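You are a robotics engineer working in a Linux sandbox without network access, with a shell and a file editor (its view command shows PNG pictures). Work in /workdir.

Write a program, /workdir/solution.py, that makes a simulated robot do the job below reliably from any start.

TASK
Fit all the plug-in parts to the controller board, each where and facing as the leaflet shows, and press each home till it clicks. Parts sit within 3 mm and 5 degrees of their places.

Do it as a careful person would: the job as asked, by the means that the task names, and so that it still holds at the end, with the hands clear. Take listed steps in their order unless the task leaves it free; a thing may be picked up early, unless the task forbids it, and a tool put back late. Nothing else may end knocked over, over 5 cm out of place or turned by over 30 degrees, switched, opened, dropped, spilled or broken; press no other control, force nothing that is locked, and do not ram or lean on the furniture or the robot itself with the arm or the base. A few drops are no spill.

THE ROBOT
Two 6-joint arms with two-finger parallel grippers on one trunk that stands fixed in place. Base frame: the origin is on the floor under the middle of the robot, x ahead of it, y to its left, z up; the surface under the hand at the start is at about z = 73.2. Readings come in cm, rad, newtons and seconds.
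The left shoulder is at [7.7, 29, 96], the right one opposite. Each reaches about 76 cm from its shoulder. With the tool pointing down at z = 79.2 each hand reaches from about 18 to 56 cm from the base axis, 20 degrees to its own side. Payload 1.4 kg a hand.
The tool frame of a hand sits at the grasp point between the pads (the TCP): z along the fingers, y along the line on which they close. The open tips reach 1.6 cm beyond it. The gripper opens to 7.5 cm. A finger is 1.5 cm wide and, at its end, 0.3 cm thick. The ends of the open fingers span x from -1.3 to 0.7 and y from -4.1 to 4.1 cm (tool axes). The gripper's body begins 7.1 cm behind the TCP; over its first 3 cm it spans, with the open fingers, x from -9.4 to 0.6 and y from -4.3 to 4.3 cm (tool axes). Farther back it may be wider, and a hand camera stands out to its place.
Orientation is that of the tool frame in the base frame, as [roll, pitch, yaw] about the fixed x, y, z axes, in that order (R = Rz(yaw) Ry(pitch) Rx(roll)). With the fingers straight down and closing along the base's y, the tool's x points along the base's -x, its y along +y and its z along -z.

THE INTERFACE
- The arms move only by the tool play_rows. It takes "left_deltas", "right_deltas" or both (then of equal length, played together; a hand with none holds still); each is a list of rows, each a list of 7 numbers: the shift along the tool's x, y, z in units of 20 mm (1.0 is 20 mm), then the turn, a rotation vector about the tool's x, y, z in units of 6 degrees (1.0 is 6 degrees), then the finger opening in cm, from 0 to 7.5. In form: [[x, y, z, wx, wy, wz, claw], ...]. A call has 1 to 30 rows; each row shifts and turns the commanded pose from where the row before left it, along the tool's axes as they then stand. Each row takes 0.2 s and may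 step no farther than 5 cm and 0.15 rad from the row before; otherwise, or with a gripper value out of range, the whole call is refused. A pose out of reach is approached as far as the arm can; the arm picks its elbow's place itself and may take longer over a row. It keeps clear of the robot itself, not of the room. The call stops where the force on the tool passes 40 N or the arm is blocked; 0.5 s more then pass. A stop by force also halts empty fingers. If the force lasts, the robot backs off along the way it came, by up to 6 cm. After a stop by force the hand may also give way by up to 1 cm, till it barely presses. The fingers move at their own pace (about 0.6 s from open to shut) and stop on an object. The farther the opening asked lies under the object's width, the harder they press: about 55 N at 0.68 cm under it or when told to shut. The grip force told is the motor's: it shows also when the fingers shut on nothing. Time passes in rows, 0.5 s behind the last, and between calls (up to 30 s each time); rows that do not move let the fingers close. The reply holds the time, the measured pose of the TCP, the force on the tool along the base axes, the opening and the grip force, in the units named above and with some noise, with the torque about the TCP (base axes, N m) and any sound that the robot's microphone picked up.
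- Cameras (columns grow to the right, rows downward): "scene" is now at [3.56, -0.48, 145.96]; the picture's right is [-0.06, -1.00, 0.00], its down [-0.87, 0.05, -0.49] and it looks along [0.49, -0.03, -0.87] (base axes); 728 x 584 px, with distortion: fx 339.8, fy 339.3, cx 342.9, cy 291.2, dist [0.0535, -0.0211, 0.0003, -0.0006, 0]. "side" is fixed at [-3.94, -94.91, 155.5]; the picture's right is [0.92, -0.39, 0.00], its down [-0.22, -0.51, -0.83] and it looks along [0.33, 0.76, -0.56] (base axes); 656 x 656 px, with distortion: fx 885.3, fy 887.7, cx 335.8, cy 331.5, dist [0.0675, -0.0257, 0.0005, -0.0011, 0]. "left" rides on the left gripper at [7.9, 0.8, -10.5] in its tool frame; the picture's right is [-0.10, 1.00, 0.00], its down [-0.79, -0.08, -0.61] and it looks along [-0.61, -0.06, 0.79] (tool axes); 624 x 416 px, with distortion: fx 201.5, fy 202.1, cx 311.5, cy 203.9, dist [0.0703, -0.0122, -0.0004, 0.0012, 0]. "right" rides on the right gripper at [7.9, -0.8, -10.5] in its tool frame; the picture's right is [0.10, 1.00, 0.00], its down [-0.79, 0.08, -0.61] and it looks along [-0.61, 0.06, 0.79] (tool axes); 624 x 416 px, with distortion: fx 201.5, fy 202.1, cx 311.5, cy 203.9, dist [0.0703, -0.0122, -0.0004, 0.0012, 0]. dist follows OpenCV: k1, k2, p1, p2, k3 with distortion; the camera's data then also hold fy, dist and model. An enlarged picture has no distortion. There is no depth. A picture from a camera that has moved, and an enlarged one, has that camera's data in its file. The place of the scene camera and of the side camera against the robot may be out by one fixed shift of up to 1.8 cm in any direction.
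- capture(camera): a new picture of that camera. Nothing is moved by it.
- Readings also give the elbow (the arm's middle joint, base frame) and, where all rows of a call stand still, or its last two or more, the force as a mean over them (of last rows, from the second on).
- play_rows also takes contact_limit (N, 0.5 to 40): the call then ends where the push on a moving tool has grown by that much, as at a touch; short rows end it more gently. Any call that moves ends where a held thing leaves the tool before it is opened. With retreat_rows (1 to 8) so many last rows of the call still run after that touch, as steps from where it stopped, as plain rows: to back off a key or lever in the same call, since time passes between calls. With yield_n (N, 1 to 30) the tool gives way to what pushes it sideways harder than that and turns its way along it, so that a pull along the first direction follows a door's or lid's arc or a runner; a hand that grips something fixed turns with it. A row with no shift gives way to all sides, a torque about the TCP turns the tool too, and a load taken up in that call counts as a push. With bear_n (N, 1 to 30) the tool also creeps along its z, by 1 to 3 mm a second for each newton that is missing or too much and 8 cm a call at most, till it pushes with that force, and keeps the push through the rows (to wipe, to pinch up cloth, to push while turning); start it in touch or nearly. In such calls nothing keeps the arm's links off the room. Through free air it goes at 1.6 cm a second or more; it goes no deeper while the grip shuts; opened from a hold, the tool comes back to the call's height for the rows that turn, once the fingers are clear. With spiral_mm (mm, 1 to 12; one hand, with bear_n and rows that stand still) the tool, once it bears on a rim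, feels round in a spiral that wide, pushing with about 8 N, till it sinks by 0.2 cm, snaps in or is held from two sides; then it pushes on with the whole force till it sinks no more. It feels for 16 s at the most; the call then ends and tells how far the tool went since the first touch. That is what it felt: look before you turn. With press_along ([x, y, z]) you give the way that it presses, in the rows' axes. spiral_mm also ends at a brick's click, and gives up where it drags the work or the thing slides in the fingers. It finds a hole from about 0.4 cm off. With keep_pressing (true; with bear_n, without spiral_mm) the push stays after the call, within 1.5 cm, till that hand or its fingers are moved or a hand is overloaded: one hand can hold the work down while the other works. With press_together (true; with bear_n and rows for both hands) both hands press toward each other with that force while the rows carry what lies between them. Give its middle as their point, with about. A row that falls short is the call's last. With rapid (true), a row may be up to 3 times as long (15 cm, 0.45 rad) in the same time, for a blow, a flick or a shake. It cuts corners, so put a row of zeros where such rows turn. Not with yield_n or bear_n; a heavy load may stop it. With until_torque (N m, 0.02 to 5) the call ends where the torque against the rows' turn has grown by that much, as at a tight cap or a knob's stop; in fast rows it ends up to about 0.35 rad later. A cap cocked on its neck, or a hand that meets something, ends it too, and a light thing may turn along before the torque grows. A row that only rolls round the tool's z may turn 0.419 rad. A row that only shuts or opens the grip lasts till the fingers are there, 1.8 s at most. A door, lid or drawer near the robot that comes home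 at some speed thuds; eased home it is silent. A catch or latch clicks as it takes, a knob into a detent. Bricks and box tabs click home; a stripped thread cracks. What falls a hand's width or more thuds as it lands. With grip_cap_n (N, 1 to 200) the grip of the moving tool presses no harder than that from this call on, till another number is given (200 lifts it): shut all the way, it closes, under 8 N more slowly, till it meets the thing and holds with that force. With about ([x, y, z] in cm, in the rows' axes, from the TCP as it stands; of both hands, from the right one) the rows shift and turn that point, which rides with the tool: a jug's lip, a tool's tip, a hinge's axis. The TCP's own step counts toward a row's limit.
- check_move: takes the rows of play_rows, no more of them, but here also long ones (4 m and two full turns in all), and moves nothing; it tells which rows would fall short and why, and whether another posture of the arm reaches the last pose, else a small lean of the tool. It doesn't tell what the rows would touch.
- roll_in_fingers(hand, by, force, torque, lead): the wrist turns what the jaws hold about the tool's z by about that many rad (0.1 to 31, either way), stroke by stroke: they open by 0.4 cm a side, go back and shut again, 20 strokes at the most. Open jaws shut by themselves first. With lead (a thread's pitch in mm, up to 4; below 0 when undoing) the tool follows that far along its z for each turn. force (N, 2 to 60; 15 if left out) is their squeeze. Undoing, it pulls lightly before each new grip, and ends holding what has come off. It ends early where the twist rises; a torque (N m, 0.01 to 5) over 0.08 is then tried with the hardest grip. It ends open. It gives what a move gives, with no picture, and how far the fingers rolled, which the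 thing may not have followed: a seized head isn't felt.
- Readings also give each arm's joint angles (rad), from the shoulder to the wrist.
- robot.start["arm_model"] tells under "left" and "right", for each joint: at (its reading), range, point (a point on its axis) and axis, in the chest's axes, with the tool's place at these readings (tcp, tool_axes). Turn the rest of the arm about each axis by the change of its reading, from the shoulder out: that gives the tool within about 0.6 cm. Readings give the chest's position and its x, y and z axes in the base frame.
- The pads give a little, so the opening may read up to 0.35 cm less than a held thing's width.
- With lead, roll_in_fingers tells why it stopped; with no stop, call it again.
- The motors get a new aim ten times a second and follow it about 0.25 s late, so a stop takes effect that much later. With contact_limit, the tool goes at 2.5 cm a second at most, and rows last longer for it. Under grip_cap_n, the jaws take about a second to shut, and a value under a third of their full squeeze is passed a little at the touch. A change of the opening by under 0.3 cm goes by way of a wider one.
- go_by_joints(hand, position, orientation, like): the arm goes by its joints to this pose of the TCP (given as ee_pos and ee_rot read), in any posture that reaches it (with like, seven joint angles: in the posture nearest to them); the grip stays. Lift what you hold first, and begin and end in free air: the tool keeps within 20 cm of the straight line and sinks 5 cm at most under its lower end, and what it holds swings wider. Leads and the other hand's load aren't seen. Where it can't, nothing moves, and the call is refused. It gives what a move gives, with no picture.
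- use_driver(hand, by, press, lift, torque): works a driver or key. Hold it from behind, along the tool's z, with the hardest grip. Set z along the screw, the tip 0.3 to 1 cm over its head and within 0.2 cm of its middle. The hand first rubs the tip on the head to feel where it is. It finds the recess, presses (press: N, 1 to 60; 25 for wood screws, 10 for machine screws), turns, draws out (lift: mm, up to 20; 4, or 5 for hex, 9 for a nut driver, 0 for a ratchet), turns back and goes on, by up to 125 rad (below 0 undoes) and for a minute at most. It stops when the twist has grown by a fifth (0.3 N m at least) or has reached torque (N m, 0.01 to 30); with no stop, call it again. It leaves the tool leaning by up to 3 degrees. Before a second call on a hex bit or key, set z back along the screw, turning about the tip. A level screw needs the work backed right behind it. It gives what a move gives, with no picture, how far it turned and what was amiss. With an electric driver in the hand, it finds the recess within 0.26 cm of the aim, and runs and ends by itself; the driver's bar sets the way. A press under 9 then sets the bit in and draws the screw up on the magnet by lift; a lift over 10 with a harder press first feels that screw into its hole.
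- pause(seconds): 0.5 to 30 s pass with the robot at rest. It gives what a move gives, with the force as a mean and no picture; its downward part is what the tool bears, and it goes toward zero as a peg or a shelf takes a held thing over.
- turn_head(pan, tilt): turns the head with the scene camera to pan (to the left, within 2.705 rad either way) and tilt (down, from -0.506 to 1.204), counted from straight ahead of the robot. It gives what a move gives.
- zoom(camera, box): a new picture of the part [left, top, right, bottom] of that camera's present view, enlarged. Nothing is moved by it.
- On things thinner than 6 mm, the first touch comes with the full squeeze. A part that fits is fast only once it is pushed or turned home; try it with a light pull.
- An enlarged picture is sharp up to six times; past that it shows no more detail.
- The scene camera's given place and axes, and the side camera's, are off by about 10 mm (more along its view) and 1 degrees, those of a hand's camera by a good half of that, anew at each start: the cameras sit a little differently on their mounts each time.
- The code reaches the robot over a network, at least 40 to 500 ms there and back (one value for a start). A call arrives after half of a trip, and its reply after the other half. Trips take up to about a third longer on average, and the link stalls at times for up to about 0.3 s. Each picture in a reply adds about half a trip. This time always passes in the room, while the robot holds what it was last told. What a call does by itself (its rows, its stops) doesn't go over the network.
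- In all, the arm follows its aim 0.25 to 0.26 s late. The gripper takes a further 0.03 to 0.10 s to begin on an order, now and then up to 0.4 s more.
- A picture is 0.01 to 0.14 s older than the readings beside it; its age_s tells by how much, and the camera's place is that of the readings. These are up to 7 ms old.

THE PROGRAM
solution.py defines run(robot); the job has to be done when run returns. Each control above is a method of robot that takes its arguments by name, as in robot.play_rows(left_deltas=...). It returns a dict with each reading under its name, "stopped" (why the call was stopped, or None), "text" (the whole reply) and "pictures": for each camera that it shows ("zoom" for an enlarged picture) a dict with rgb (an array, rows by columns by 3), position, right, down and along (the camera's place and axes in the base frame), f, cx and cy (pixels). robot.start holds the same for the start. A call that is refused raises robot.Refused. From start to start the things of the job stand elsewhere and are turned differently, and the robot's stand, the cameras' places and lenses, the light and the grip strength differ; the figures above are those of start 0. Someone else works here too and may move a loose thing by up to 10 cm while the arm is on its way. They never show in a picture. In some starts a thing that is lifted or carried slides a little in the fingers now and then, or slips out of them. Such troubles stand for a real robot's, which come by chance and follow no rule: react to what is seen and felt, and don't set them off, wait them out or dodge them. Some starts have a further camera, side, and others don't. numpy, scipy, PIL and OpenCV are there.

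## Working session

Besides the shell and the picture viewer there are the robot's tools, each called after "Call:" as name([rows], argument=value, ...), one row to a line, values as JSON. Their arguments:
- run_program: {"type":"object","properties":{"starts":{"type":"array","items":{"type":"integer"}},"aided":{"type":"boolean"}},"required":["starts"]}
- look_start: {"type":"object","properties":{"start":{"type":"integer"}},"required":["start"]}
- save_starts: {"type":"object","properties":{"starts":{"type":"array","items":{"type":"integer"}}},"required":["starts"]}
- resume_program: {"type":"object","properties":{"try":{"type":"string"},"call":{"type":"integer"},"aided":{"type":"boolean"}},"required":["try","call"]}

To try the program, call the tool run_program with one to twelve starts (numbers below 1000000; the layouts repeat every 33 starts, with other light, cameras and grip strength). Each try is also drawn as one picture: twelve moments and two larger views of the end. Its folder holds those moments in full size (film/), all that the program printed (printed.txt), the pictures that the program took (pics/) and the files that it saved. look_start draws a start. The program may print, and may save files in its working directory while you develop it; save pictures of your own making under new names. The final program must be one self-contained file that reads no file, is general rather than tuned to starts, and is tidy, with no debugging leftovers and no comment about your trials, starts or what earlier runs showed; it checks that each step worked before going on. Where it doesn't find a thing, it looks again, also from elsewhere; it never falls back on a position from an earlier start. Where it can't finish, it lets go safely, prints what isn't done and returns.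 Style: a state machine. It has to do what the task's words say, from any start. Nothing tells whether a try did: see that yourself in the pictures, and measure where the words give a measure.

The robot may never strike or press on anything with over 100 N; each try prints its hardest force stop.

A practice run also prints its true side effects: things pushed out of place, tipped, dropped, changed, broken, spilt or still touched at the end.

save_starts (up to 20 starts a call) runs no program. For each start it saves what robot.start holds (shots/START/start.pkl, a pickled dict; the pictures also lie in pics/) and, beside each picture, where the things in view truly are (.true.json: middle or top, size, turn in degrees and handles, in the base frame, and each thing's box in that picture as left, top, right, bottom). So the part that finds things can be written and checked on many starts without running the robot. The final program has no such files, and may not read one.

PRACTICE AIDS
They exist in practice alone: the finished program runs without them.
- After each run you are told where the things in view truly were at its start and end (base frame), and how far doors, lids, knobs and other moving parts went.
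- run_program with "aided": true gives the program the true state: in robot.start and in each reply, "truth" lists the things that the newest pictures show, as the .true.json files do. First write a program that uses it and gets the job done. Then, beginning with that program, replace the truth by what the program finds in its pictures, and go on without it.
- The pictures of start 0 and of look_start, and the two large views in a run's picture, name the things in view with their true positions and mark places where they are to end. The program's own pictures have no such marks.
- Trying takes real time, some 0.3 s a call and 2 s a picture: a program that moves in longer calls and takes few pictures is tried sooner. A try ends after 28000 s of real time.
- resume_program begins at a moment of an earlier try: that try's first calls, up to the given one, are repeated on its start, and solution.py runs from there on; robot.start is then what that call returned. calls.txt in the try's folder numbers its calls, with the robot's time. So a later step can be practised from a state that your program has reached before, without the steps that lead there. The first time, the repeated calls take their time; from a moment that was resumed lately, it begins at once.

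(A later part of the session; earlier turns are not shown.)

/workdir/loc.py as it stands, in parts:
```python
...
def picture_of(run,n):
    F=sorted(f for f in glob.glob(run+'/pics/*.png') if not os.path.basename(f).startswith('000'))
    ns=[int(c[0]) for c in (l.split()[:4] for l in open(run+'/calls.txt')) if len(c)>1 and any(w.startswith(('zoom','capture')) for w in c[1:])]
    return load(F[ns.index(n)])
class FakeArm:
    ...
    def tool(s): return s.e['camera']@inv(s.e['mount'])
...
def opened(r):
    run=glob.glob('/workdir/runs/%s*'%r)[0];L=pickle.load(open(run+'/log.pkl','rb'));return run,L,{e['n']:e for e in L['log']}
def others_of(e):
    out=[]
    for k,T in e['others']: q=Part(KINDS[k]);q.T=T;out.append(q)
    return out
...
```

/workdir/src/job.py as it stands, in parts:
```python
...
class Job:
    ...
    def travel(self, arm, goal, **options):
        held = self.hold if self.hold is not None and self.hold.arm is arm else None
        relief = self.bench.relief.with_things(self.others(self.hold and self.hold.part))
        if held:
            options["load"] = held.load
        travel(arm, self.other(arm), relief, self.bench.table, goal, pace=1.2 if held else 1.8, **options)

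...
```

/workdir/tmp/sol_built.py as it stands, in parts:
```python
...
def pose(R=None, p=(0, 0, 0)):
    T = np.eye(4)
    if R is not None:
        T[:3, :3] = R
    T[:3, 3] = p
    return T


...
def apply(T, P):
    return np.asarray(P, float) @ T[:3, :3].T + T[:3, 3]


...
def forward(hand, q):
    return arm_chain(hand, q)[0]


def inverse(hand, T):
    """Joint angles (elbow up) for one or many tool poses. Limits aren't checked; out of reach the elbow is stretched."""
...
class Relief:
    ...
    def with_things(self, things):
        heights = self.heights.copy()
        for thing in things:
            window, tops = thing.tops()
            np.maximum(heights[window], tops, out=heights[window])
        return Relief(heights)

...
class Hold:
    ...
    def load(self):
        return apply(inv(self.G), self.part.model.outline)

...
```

View /workdir/tmp/m.jpg

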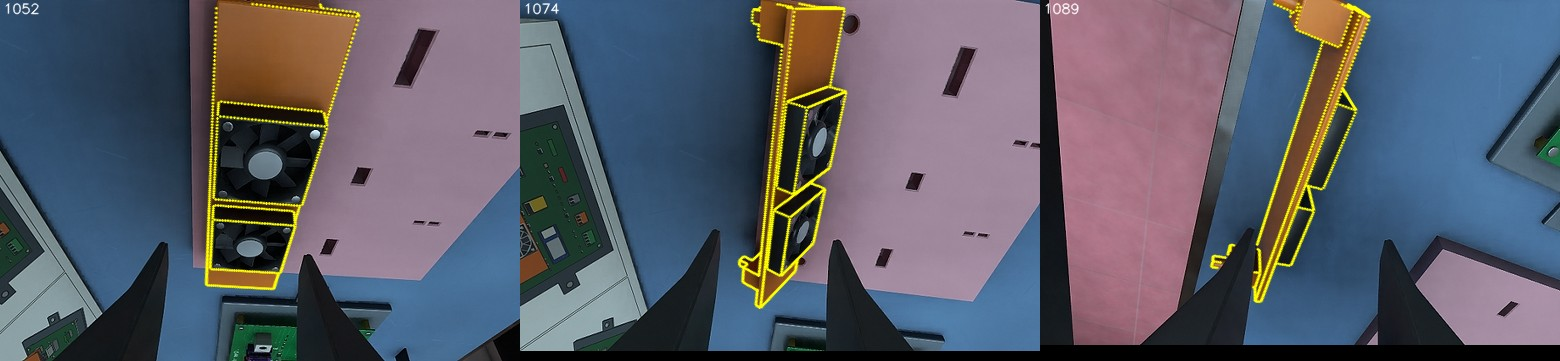

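```bash
cd /workdir; sed -n 1,30p loc.py; sed -n 1,25p tmp/p1.py; grep -n "def body_room" -A16 src/geom.py; grep -n "class Relief" -A62 src/scene.py
```

```text
"""loc.py run n...: replays locate on logged pictures"""
import sys;sys.path.insert(0,'/workdir/src')
from devlib import *
import finder,moves
from job import *
np.set_printoptions(precision=2)
def picture_of(run,n):
    F=sorted(f for f in glob.glob(run+'/pics/*.png') if not os.path.basename(f).startswith('000'))
    ns=[int(c[0]) for c in (l.split()[:4] for l in open(run+'/calls.txt')) if len(c)>1 and any(w.startswith(('zoom','capture')) for w in c[1:])]
    return load(F[ns.index(n)])
class FakeArm:
    def __init__(s,run,e): s.e=e;s.run=run;s.width=e['width']
    def camera(s): return s.e['camera']
    def camera_on_tool(s): return s.e['mount']
    @property
    def tool(s): return s.e['camera']@inv(s.e['mount'])
    def look(s,*a):
        p=picture_of(s.run,s.e['n']);p.balance(s.e['gains']);h=gripper_hulls(inv(s.e['mount']),s.width);p.blockers=h[:1]+h[3:];s.p=p;return p
def opened(r):
    run=glob.glob('/workdir/runs/%s*'%r)[0];L=pickle.load(open(run+'/log.pkl','rb'));return run,L,{e['n']:e for e in L['log']}
def others_of(e):
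    out=[]
    for k,T in e['others']: q=Part(KINDS[k]);q.T=T;out.append(q)
    return out
if __name__=='__main__':
    run,L,log=opened(sys.argv[1]);ims=[]
    pol=Search.polish
    def polish(s,T,firm):
        r=pol(s,T,firm);e=pose_error(r.T,part.T,part.model.centre)
        if not firm: print('   a %.2f e %.2f s %.2f'%(r.areas,r.edges,r.score),np.degrees(e[:3]).round(),e[3:])
import sys,time;sys.path.insert(0,'/workdir/src')
from devs import *
from plan import *
class A:
    def __init__(s,h): s.hand=h;s.errors=np.zeros(24)
    def solve(s,T): return inverse(s.hand,T)
arms=[A('left'),A('right')]
def gs(g):
    f=int(g.family[0]);ph=(f%48//2)*15;ph-=360*(ph>180)
    return '%s%+d%s tip%s c%.2f'%('xyz?'[f//48],ph,'-+'[f%2],apply(g.G[0],[-.09,0,1.6]).round(1).tolist(),g.cost[0])
def ps(p):
    if not np.isfinite(p.cost): return 'NONE'
    return '%.1f %s %s %s'%(p.cost,p.arm.hand[0],gs(p.grasp),p.action)+(' > '+gs(p.taken)+' gap %.2f %.1f'%tuple(gripper_gaps(p.grasp,p.taken,P)[0,0] for P in (TIP_POINTS,BODY_POINTS)) if p.action=='pass' else '')+(' %s z%.1f'%(p.T[:2,3].round(),p.T[2,2]) if p.action!='fit' else '')
if __name__=='__main__':
  t0=time.time();print([len(grasps_of(k)) for k in KINDS.values()],len(TIP_POINTS),len(BODY_POINTS),time.time()-t0)
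  for s in map(int,sys.argv[1:]):
    p,cam,b=bench_of(s);parts=[Part(KINDS[k]) for _,k,_ in STEPS]
    for q,T in zip(parts,pickle.load(open(f'/workdir/tmp/found{s}.pkl','rb'))): q.T=T
    def seats(i): 
        S=b.board.T@pose(None,STEPS[i][2]);return [S]+[S@pose(rz(np.pi))]*parts[i].kind.reversible
    def go(i,due):
        q=parts[i]
        for n in range(4):
            t0=time.time();pl=Planner(arms,b,q,[o for o in parts if o is not q],seats(i),due);P=pl.pick_up();o=ps(P)
            while P.action=='pass' and len(o)<300: P=pl.carry_on(P.taker,P.taken,q.T);o+=' | '+ps(P)[:6]+str(P.action)
159:def body_room(hand, T):
160-    """The room between the robot's body and a hand at one or many tool poses."""
161-    P = GUARDED[:, :3] @ np.swapaxes(T[..., :3, :3], -1, -2) + T[..., None, :3, 3]
162-    beyond = P[..., ::2] - PEDESTAL_EDGE
163-    pedestal = np.linalg.norm(np.maximum(beyond, 0), axis=-1) + np.minimum(beyond.max(-1), 0)
164-    column = np.linalg.norm(P[..., :2] - (6.0, 30.0 * SIDE[hand]), axis=-1) - COLUMN_RADIUS
165-    return (np.minimum(pedestal, column) - GUARDED[:, 3]).min(-1)
166-
167-
168-def read_pose(reply, hand):
169-    return pose(Rotation.from_euler("xyz", reply[hand + "_ee_rot"]).as_matrix(), reply[hand + "_ee_pos"])
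170-
171-
172-def tool_frame(z, y):
173-    z = unit(z)
174-    y = unit(y - np.dot(y, z) * z)
175-    return np.column_stack([np.cross(y, z), y, z])
72:class Relief:
73-    """A map of the greatest height over each spot of the table."""
74-
75-    LOW, SHAPE, CELL = np.array([5.0, -68.0]), (820, 1360), 0.1
76-
77-    def __init__(self, heights):
78-        self.heights, self.grown = heights, {}
79-
80-    def with_things(self, things):
81-        heights = self.heights.copy()
82-        for thing in things:
83-            window, tops = thing.tops()
84-            np.maximum(heights[window], tops, out=heights[window])
85-        return Relief(heights)
86-
87-    def heights_at(self, x, y, margin=0.0):
88-        """The greatest height within a margin of each spot."""
89-        if margin not in self.grown:
90-            n = 2 * round(margin / self.CELL) + 1
91-            self.grown[margin] = cv2.dilate(self.heights, cv2.getStructuringElement(cv2.MORPH_ELLIPSE, (n, n))).ravel()
92-        rows, columns = (np.clip((v - float(low)) / self.CELL, 0, n - 1).astype(np.int32)
93-                         for v, low, n in zip((x, y), self.LOW, self.SHAPE))
94-        return self.grown[margin][rows * self.SHAPE[1] + columns]
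95-
96-    def at(self, P, margin=0.0):
97-        return self.heights_at(P[..., 0], P[..., 1], margin)
98-
99-
100-class Thing:
101-    """A model at a pose T; that of a rough thing tells only what room it takes, not how it looks."""
102-
103-    def __init__(self, model, T, rough=False):
104-        self.model, self.T, self.rough, self.mapped = model, T, rough, (None,)
105-
106-    @property
107-    def middle(self):
108-        return apply(self.T, self.model.centre)
109-
110-    def tops(self):
111-        """The window of the relief map that the thing covers, and its heights there."""
112-        if self.mapped[0] is not self.T:
113-            cells = (apply(self.T, self.model.outline)[:, :2] - Relief.LOW) / Relief.CELL
114-            low, high = (np.clip(c, 0, Relief.SHAPE).astype(int) for c in (cells.min(0), cells.max(0) + 1))
115-            spots = Relief.LOW + (grid(low, high, 1).transpose(1, 0, 2) + 0.5) * Relief.CELL
116-            eye = self.middle + (0, 0, 500)
117-            rays = np.concatenate([(spots - eye[:2]) / 500, -np.ones(spots.shape[:2] + (1,))], -1)
118-            depth = self.model.depths(shifted(self.T, -eye), rays.reshape(-1, 3)).reshape(spots.shape[:2])
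119-            self.mapped = self.T, np.s_[low[0]:high[0], low[1]:high[1]], (eye[2] - depth).astype(np.float32)
120-        return self.mapped[1:]
121-
122-
123-class Part(Thing):
124-    """A plug-in part. T is None while its place is unknown. Ghosts are places where it was wrongly thought to be,
125-    failures the pairs of an arm and a family of grasps, or of two families, with which it came to grief."""
126-
127-    def __init__(self, kind):
128-        super().__init__(kind.model, None)
129-        self.kind, self.ghosts, self.failures, self.score, self.moves = kind, [], [], 0.0, 0
130-
131-
132-class Bench:
133-    """What stands still: the table, the board, and the foams, trays and leaflets around it."""
134-
```

```bash
cd /workdir; python - <<'E'
s=open('loc.py').read()
a=s.index('def picture_of');b=s.index('class FakeArm')
s=s[:a]+'''def picture_of(run,n):
    F=sorted((f for f in glob.glob(run+'/pics/*.png') if not os.path.basename(f).startswith('000')),key=lambda f:int(os.path.basename(f).split('_')[0]))
    ns=[int(c[0]) for c in (l.split()[:4] for l in open(run+'/calls.txt')) if len(c)>1 and any(w.startswith(('zoom','capture')) for w in c[1:])]
    return load(F[ns.index(n)])
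'''+s[b:]
open('loc.py','w').write(s)
E
cat > tmp/v1.py <<'E'
import sys;sys.path.insert(0,'/workdir')
from loc import *
run,L,log=opened('031');e=log[275];b=L['bench']
class A:
    def __init__(s,h,err,tool,claw): s.hand=h;s.errors=err;s.tool=tool;s.claw=s.width=claw;s.joints=s.solve(tool)
    def solve(s,T): return inverse(s.hand,T@pose(None,-s.errors[SHIFT]))
    def move(s,path,**k):
        q=s.joints
        for p in path:
            print('way',p)
            for t in np.linspace(0,1,5)[1:]: print('    ',apply(inv(b.board.T)@forward(s.hand,q+(p-q)*t)@inv(G),np.zeros(3)))
            q=p
arm=A('left',L['errors'][0],e['camera']@inv(e['mount']),0);oth=A('right',L['errors'][1],forward('right',PARK),3)
G=inv(e['mount']@e['C2']);k=KINDS['card'];seat=log[277]['seat']
print(arm.joints,apply(inv(b.board.T)@arm.tool@inv(G),np.zeros(3)))
travel(arm,oth,b.relief.with_things(others_of(e)),b.table,seat@pose(None,UP*(k.depth+1.8))@G,load=apply(inv(G),k.model.outline))
e=log[277];print(arm.solve(e['camera']@inv(e['mount'])))
E
python tmp/v1.py; sed -n 275,279p runs/031_start16/calls.txt
```

```text
[0.2  0.89 1.25 1.11 0.26 1.77] [-29.4    7.25   1.54]
way [0.2  0.81 0.94 1.49 0.26 1.77]
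     [-29.42   7.59   4.2 ]
     [-29.4    7.7    6.91]
     [-29.42   7.59   9.63]
     [-29.49   7.25  12.37]
way [ 0.84  1.2   0.44  1.5  -0.17 -0.72]
     [-20.58   5.06  11.2 ]
     [-13.18   2.07  10.  ]
     [-6.33 -1.05  8.44]
     [ 1.01 -4.77  6.56]
way [ 0.84  1.35  0.44  1.31 -0.17 -0.72]
     [ 1.57 -4.26  4.73]
     [ 2.08 -3.81  2.89]
     [ 2.54 -3.39  1.04]
     [ 2.95 -3.02 -0.81]
[ 0.85  1.36  0.39  1.38 -0.18 -0.72]
275 469.9 s zoom
276 476.7 s play_rows
277 476.9 s zoom
278 479.3 s play_rows
279 480.5 s play_rows
```

```bash
cd /workdir; sed -n 88,158p src/geom.py
```

```text
SIDE = {"left": 1, "right": -1}
JOINT_LOW = np.array([-2.583, -1.536, 0.035, -1.536, -1.536, -2.059])
JOINT_HIGH = np.array([3.019, 2.059, 3.054, 1.536, 1.536, 2.059])
UPPER_ARM = 26.4
FOREARM = math.hypot(6.0, 24.5)
FOREARM_BEND = math.atan2(-6.0, 24.5)
WRIST_LINK = 7.4
WRIST_TO_TCP = np.array([4.4, 0.0, 16.64])
SHOULDER_Z = 96.0
# The robot keeps these balls on the tool (x, y, z, radius) clear of its pedestal and of the arm's own column.
PEDESTAL_EDGE, COLUMN_RADIUS = np.array([19.0, 88.0]), 9.5
GUARDED = np.array([(0, 0, 0, -2), (-4.4, 0, -6, 2.2), (-4.4, 0, -11, 1.7), (-4.4, 0, -16.6, 0.1), (8.2, 0, -11.5, -1.1),
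                    (-4.4, 4, -5, 0), (-4.4, -4, -5, 0)])


def joints_of(reply, hand):
    q = np.array(reply[hand + "_joint angles"], float)[[0, 1, 3, 4, 5, 6]]
    q[4] -= math.pi / 2
    return q


def arm_chain(hand, q):
    """The tool's pose, and a point on and the axis of each of the six joints."""
    s = -SIDE[hand]
    base = np.array([6.0, -30.0 * s, SHOULDER_Z])
    H = rz(s * q[0])
    out, across = H[:, 0], H[:, 1]
    up = np.array([0.0, 0.0, 1.0])

    def link(length, a):
        return length * (math.sin(a) * out + math.cos(a) * up)

    shoulder = base + 2.0 * out
    elbow = shoulder + link(UPPER_ARM, q[1])
    knuckle = elbow + link(FOREARM, q[1] + q[2] + FOREARM_BEND)
    pitch = q[1] + q[2] + q[3]
    wrist = knuckle + link(WRIST_LINK, pitch)
    R4 = H @ ry(pitch)
    R = R4 @ rx(s * q[4]) @ rz(s * q[5])
    points = np.array([base, shoulder, elbow, knuckle, wrist, wrist])
    axes = np.array([s * up, across, across, across, s * R4[:, 0], s * R[:, 2]])
    return pose(R, wrist + R @ WRIST_TO_TCP), points, axes


def forward(hand, q):
    return arm_chain(hand, q)[0]


def inverse(hand, T):
    """Joint angles (elbow up) for one or many tool poses. Limits aren't checked; out of reach the elbow is stretched."""
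    s = -SIDE[hand]
    R = T[..., :3, :3]
    x, y, z = np.moveaxis(T[..., :3, 3] - R @ WRIST_TO_TCP - (6.0, -30.0 * s, SHOULDER_Z), -1, 0)
    heading = np.arctan2(y, x)
    cos, sin = np.cos(heading)[..., None], np.sin(heading)[..., None]
    out, across = cos * R[..., 0, :] + sin * R[..., 1, :], cos * R[..., 1, :] - sin * R[..., 0, :]
    pitch = np.arctan2(out[..., 2], R[..., 2, 2]) % (2 * math.pi)
    r, z = np.hypot(x, y) - 2.0 - WRIST_LINK * np.sin(pitch), z - WRIST_LINK * np.cos(pitch)
    bend = np.arccos(np.clip((r * r + z * z - UPPER_ARM ** 2 - FOREARM ** 2) / (2 * UPPER_ARM * FOREARM), -1, 1))
    q1 = np.arctan2(r, z) - np.arctan2(FOREARM * np.sin(bend), UPPER_ARM + FOREARM * np.cos(bend))
    q2 = bend - FOREARM_BEND
    return np.stack([s * heading, q1, q2, wrap(pitch - q1 - q2), s * np.arcsin(np.clip(-across[..., 2], -1, 1)),
                     s * np.arctan2(across[..., 0], across[..., 1])], -1)


def joint_margin(q):
    """How far (rad) the joints are from their limits and the elbow from being stretched."""
    return np.minimum(np.minimum(q - JOINT_LOW, JOINT_HIGH - q).min(-1), 0.5 * (q[..., 2] + FOREARM_BEND - 0.2))
```

```bash
cd /workdir; grep -n "off" runs/025*/printed.txt | sed -n 1,12p | cut -c1-110; grep -n "def find_near" -A22 src/vision.py; grep -n "def best_shift" -A22 src/vision.py;  grep -n "^def fit" -A38 src/vision.py
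```

```text
140:      off [-0.39  0.5   1.08] [1.  0.3 0.3] F [-1. -1.  2.] []
151:      off [-0.05 -0.01 -0.24] [-0.2  0.1 -0.2] F [-0. -1.  3.] []
152:      off [ 0.19  0.01 -0.03] [-0.2  0.1 -0.2] F [-0. -1.  3.] [-0.32]
167:      off [-0.03 -0.04  0.2 ] [-0.   0.2 -0.2] F [-1. -0.  4.] [-0.32]
168:      off [-0.17 -0.05  0.08] [-0.   0.2 -0.2] F [-1. -0.  4.] [-0.32  0.04]
183:      off [ 0.36 -0.59 -0.31] [-1.3 -1.3 -0.1] F [-1. -0.  1.] [-0.32  0.04]
184:      off [ 0.49 -0.58 -0.19] [-1.3 -1.3 -0.1] F [-1. -0.  1.] [-0.32  0.04 -0.59]
195:      off [ 0.11  0.01 -0.03] [-0.3 -0.6 -0.2] F [-0.  1.  3.] [-0.32  0.04 -0.59]
196:      off [ 0.1   0.01 -0.03] [-0.3 -0.6 -0.2] F [-0.  1.  3.] [ 0.04 -0.59 -0.32]
207:      off [-0.07  0.02  0.19] [ 0.4  0.1 -0. ] F [-4. -2.  5.] [ 0.04 -0.59 -0.32]
208:      off [-0.07  0.02  0.19] [ 0.4  0.1 -0. ] F [-4. -2.  5.] [-0.59 -0.32  0.03]
222:      off [-0.11 -0.01  0.15] [-0.1 -0.2  0.1] F [ 0. -0. 28.] [-0.59 -0.32  0.03]
294:def find_near(model, picture, C, radius, turns=(0.0,), prior=None, pixels=5.0):
295-    """The best fit around a roughly known pose C in the camera, tried at several turns about the line of sight."""
296-    best = None
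297-    for angle in turns:
298-        centre = apply(C, model.centre)
299-        start = best_shift(model, picture, turned(C, angle * unit(centre), centre), radius, pixels)
300-        first = min(12.0, max(3.0, 0.06 * model.radius * picture.f / centre[2]))
301-        got = fit(model, [(picture, np.eye(4))], start, (first, 0.7 * first, 0.5 * first, 2.5, 2, 2),
302-                  None if prior is None else (start, prior), pixels)
303-        if best is None or got.support > best.support:
304-            best = got
305-    return best
253:def best_shift(model, picture, C, radius, pixels=5.0):
254-    """C turned about the camera so that the model's edges meet the picture's best, within radius pixels."""
255-    e = Edges(model, picture, C, pixels)
256-    if len(e.P) < 8:
257-        return C
258-    Q = apply(C, e.P)
259-    uv, normal = picture.project(Q), edge_normals(picture, C, Q, e.axis)
260-    shrink = 2 if radius > 12 else 1
261-    lo = np.maximum(uv.min(0) - radius - 6, 0).astype(int)
262-    hi = np.minimum(uv.max(0) + radius + 7, picture.size).astype(int)
263-    image = cv2.GaussianBlur(picture.image[lo[1]:hi[1], lo[0]:hi[0]], (0, 0), 0.5 * shrink)[::shrink, ::shrink]
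264-    gx, gy = (cv2.Sobel(image, cv2.CV_32F, 1 - k, k) / 4 for k in (0, 1))
265-    floor = 0.12 * image.mean(2) + 10
266-    r = int(radius / shrink)
267-    pad = r + 3
268-    maps = []
269-    for k in range(8):
270-        g = np.linalg.norm(gx * math.cos(k * math.pi / 8) + gy * math.sin(k * math.pi / 8), axis=2)
271-        full = np.sqrt((gx ** 2 + gy ** 2).sum(2)) + 1e-3
272-        maps.append(np.pad(cv2.blur(g / (g + floor) * (g / full) ** 3, (2, 2)), pad))
273-    likely = {m: np.pad(0.15 + 0.85 / (1 + (colour_misfit(image, m) / 1.5) ** 2), pad)
274-              for m in np.unique(e.sides[e.sides >= 0])}
275-    total = np.zeros((2 * r + 1, 2 * r + 1), np.float32)
212:def fit(model, views, T, reaches=(8, 5, 3, 2, 2), prior=None, pixels=5.0):
213-    """Fit the pose T of a model to views: (picture, its camera's pose). prior is (pose, information matrix)."""
214-    views = [(picture, inv(camera)) for picture, camera in views]
215-    H, support, count, edges, placed = np.zeros((6, 6)), 0.0, 0, None, None
216-    for reach in reaches:
217-        if placed is None or angle_between(placed, T) > 0.04 or np.linalg.norm(placed[:3, 3] - T[:3, 3]) > 0.25:
218-            edges, placed = [Edges(model, picture, V @ T, pixels) for picture, V in views], T
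219-        used = [(picture, V, e, e.search(picture, V @ T, reach)) for (picture, V), e in zip(views, edges) if len(e.P)]
220-        count = sum(len(e.P) for e in edges)
221-        if count < 8:
222-            return Fit(T, np.zeros((6, 6)), 0.0, count)
223-        for scale in (reach * 0.6, reach * 0.35, reach * 0.25):
224-            centre = apply(T, model.centre)
225-            H, b, met, total = np.zeros((6, 6)), np.zeros(6), 0.0, 0.0
226-            for picture, V, e, (found, normal, clear) in used:
227-                miss, J = edge_system(picture, apply(V @ T, e.P), found, normal, apply(V, centre))
228-                J = np.hstack([J[:, :3] @ V[:3, :3], J[:, 3:] @ V[:3, :3]])
229-                w = e.weight * clear / (1 + (miss / max(scale, 0.6)) ** 2) ** 2
230-                H += J.T @ (J * w[:, None]) * 0.5
231-                b += J.T @ (miss * w) * 0.5
232-                met += np.sum(e.weight * np.minimum(clear / 0.3, 1) / (1 + (miss / 1.2) ** 4))
233-                total += e.weight.sum()
234-            support = met / total
235-            A = H + np.diag([3.0, 3.0, 3.0, 1.0, 1.0, 1.0])
236-            if prior is not None:
237-                A = A + prior[1]
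238-                b = b + prior[1] @ pose_error(prior[0], T, model.centre)
239-            step = np.linalg.solve(A, b)
240-            T = shifted(turned(T, step[:3], centre), step[3:])
241-    return Fit(T, H, support, count)
242-
243-
244-def pose_error(goal, T, point):
245-    """The turn about a point of T's own and the shift of that point that take T to the goal."""
246-    return np.concatenate([rotvec(goal[:3, :3] @ T[:3, :3].T), apply(goal, point) - apply(T, point)])
247-
248-
249-def information(turn, shift):
250-    return np.diag(1 / np.concatenate([np.broadcast_to(turn, 3), np.broadcast_to(shift, 3)]) ** 2)
```

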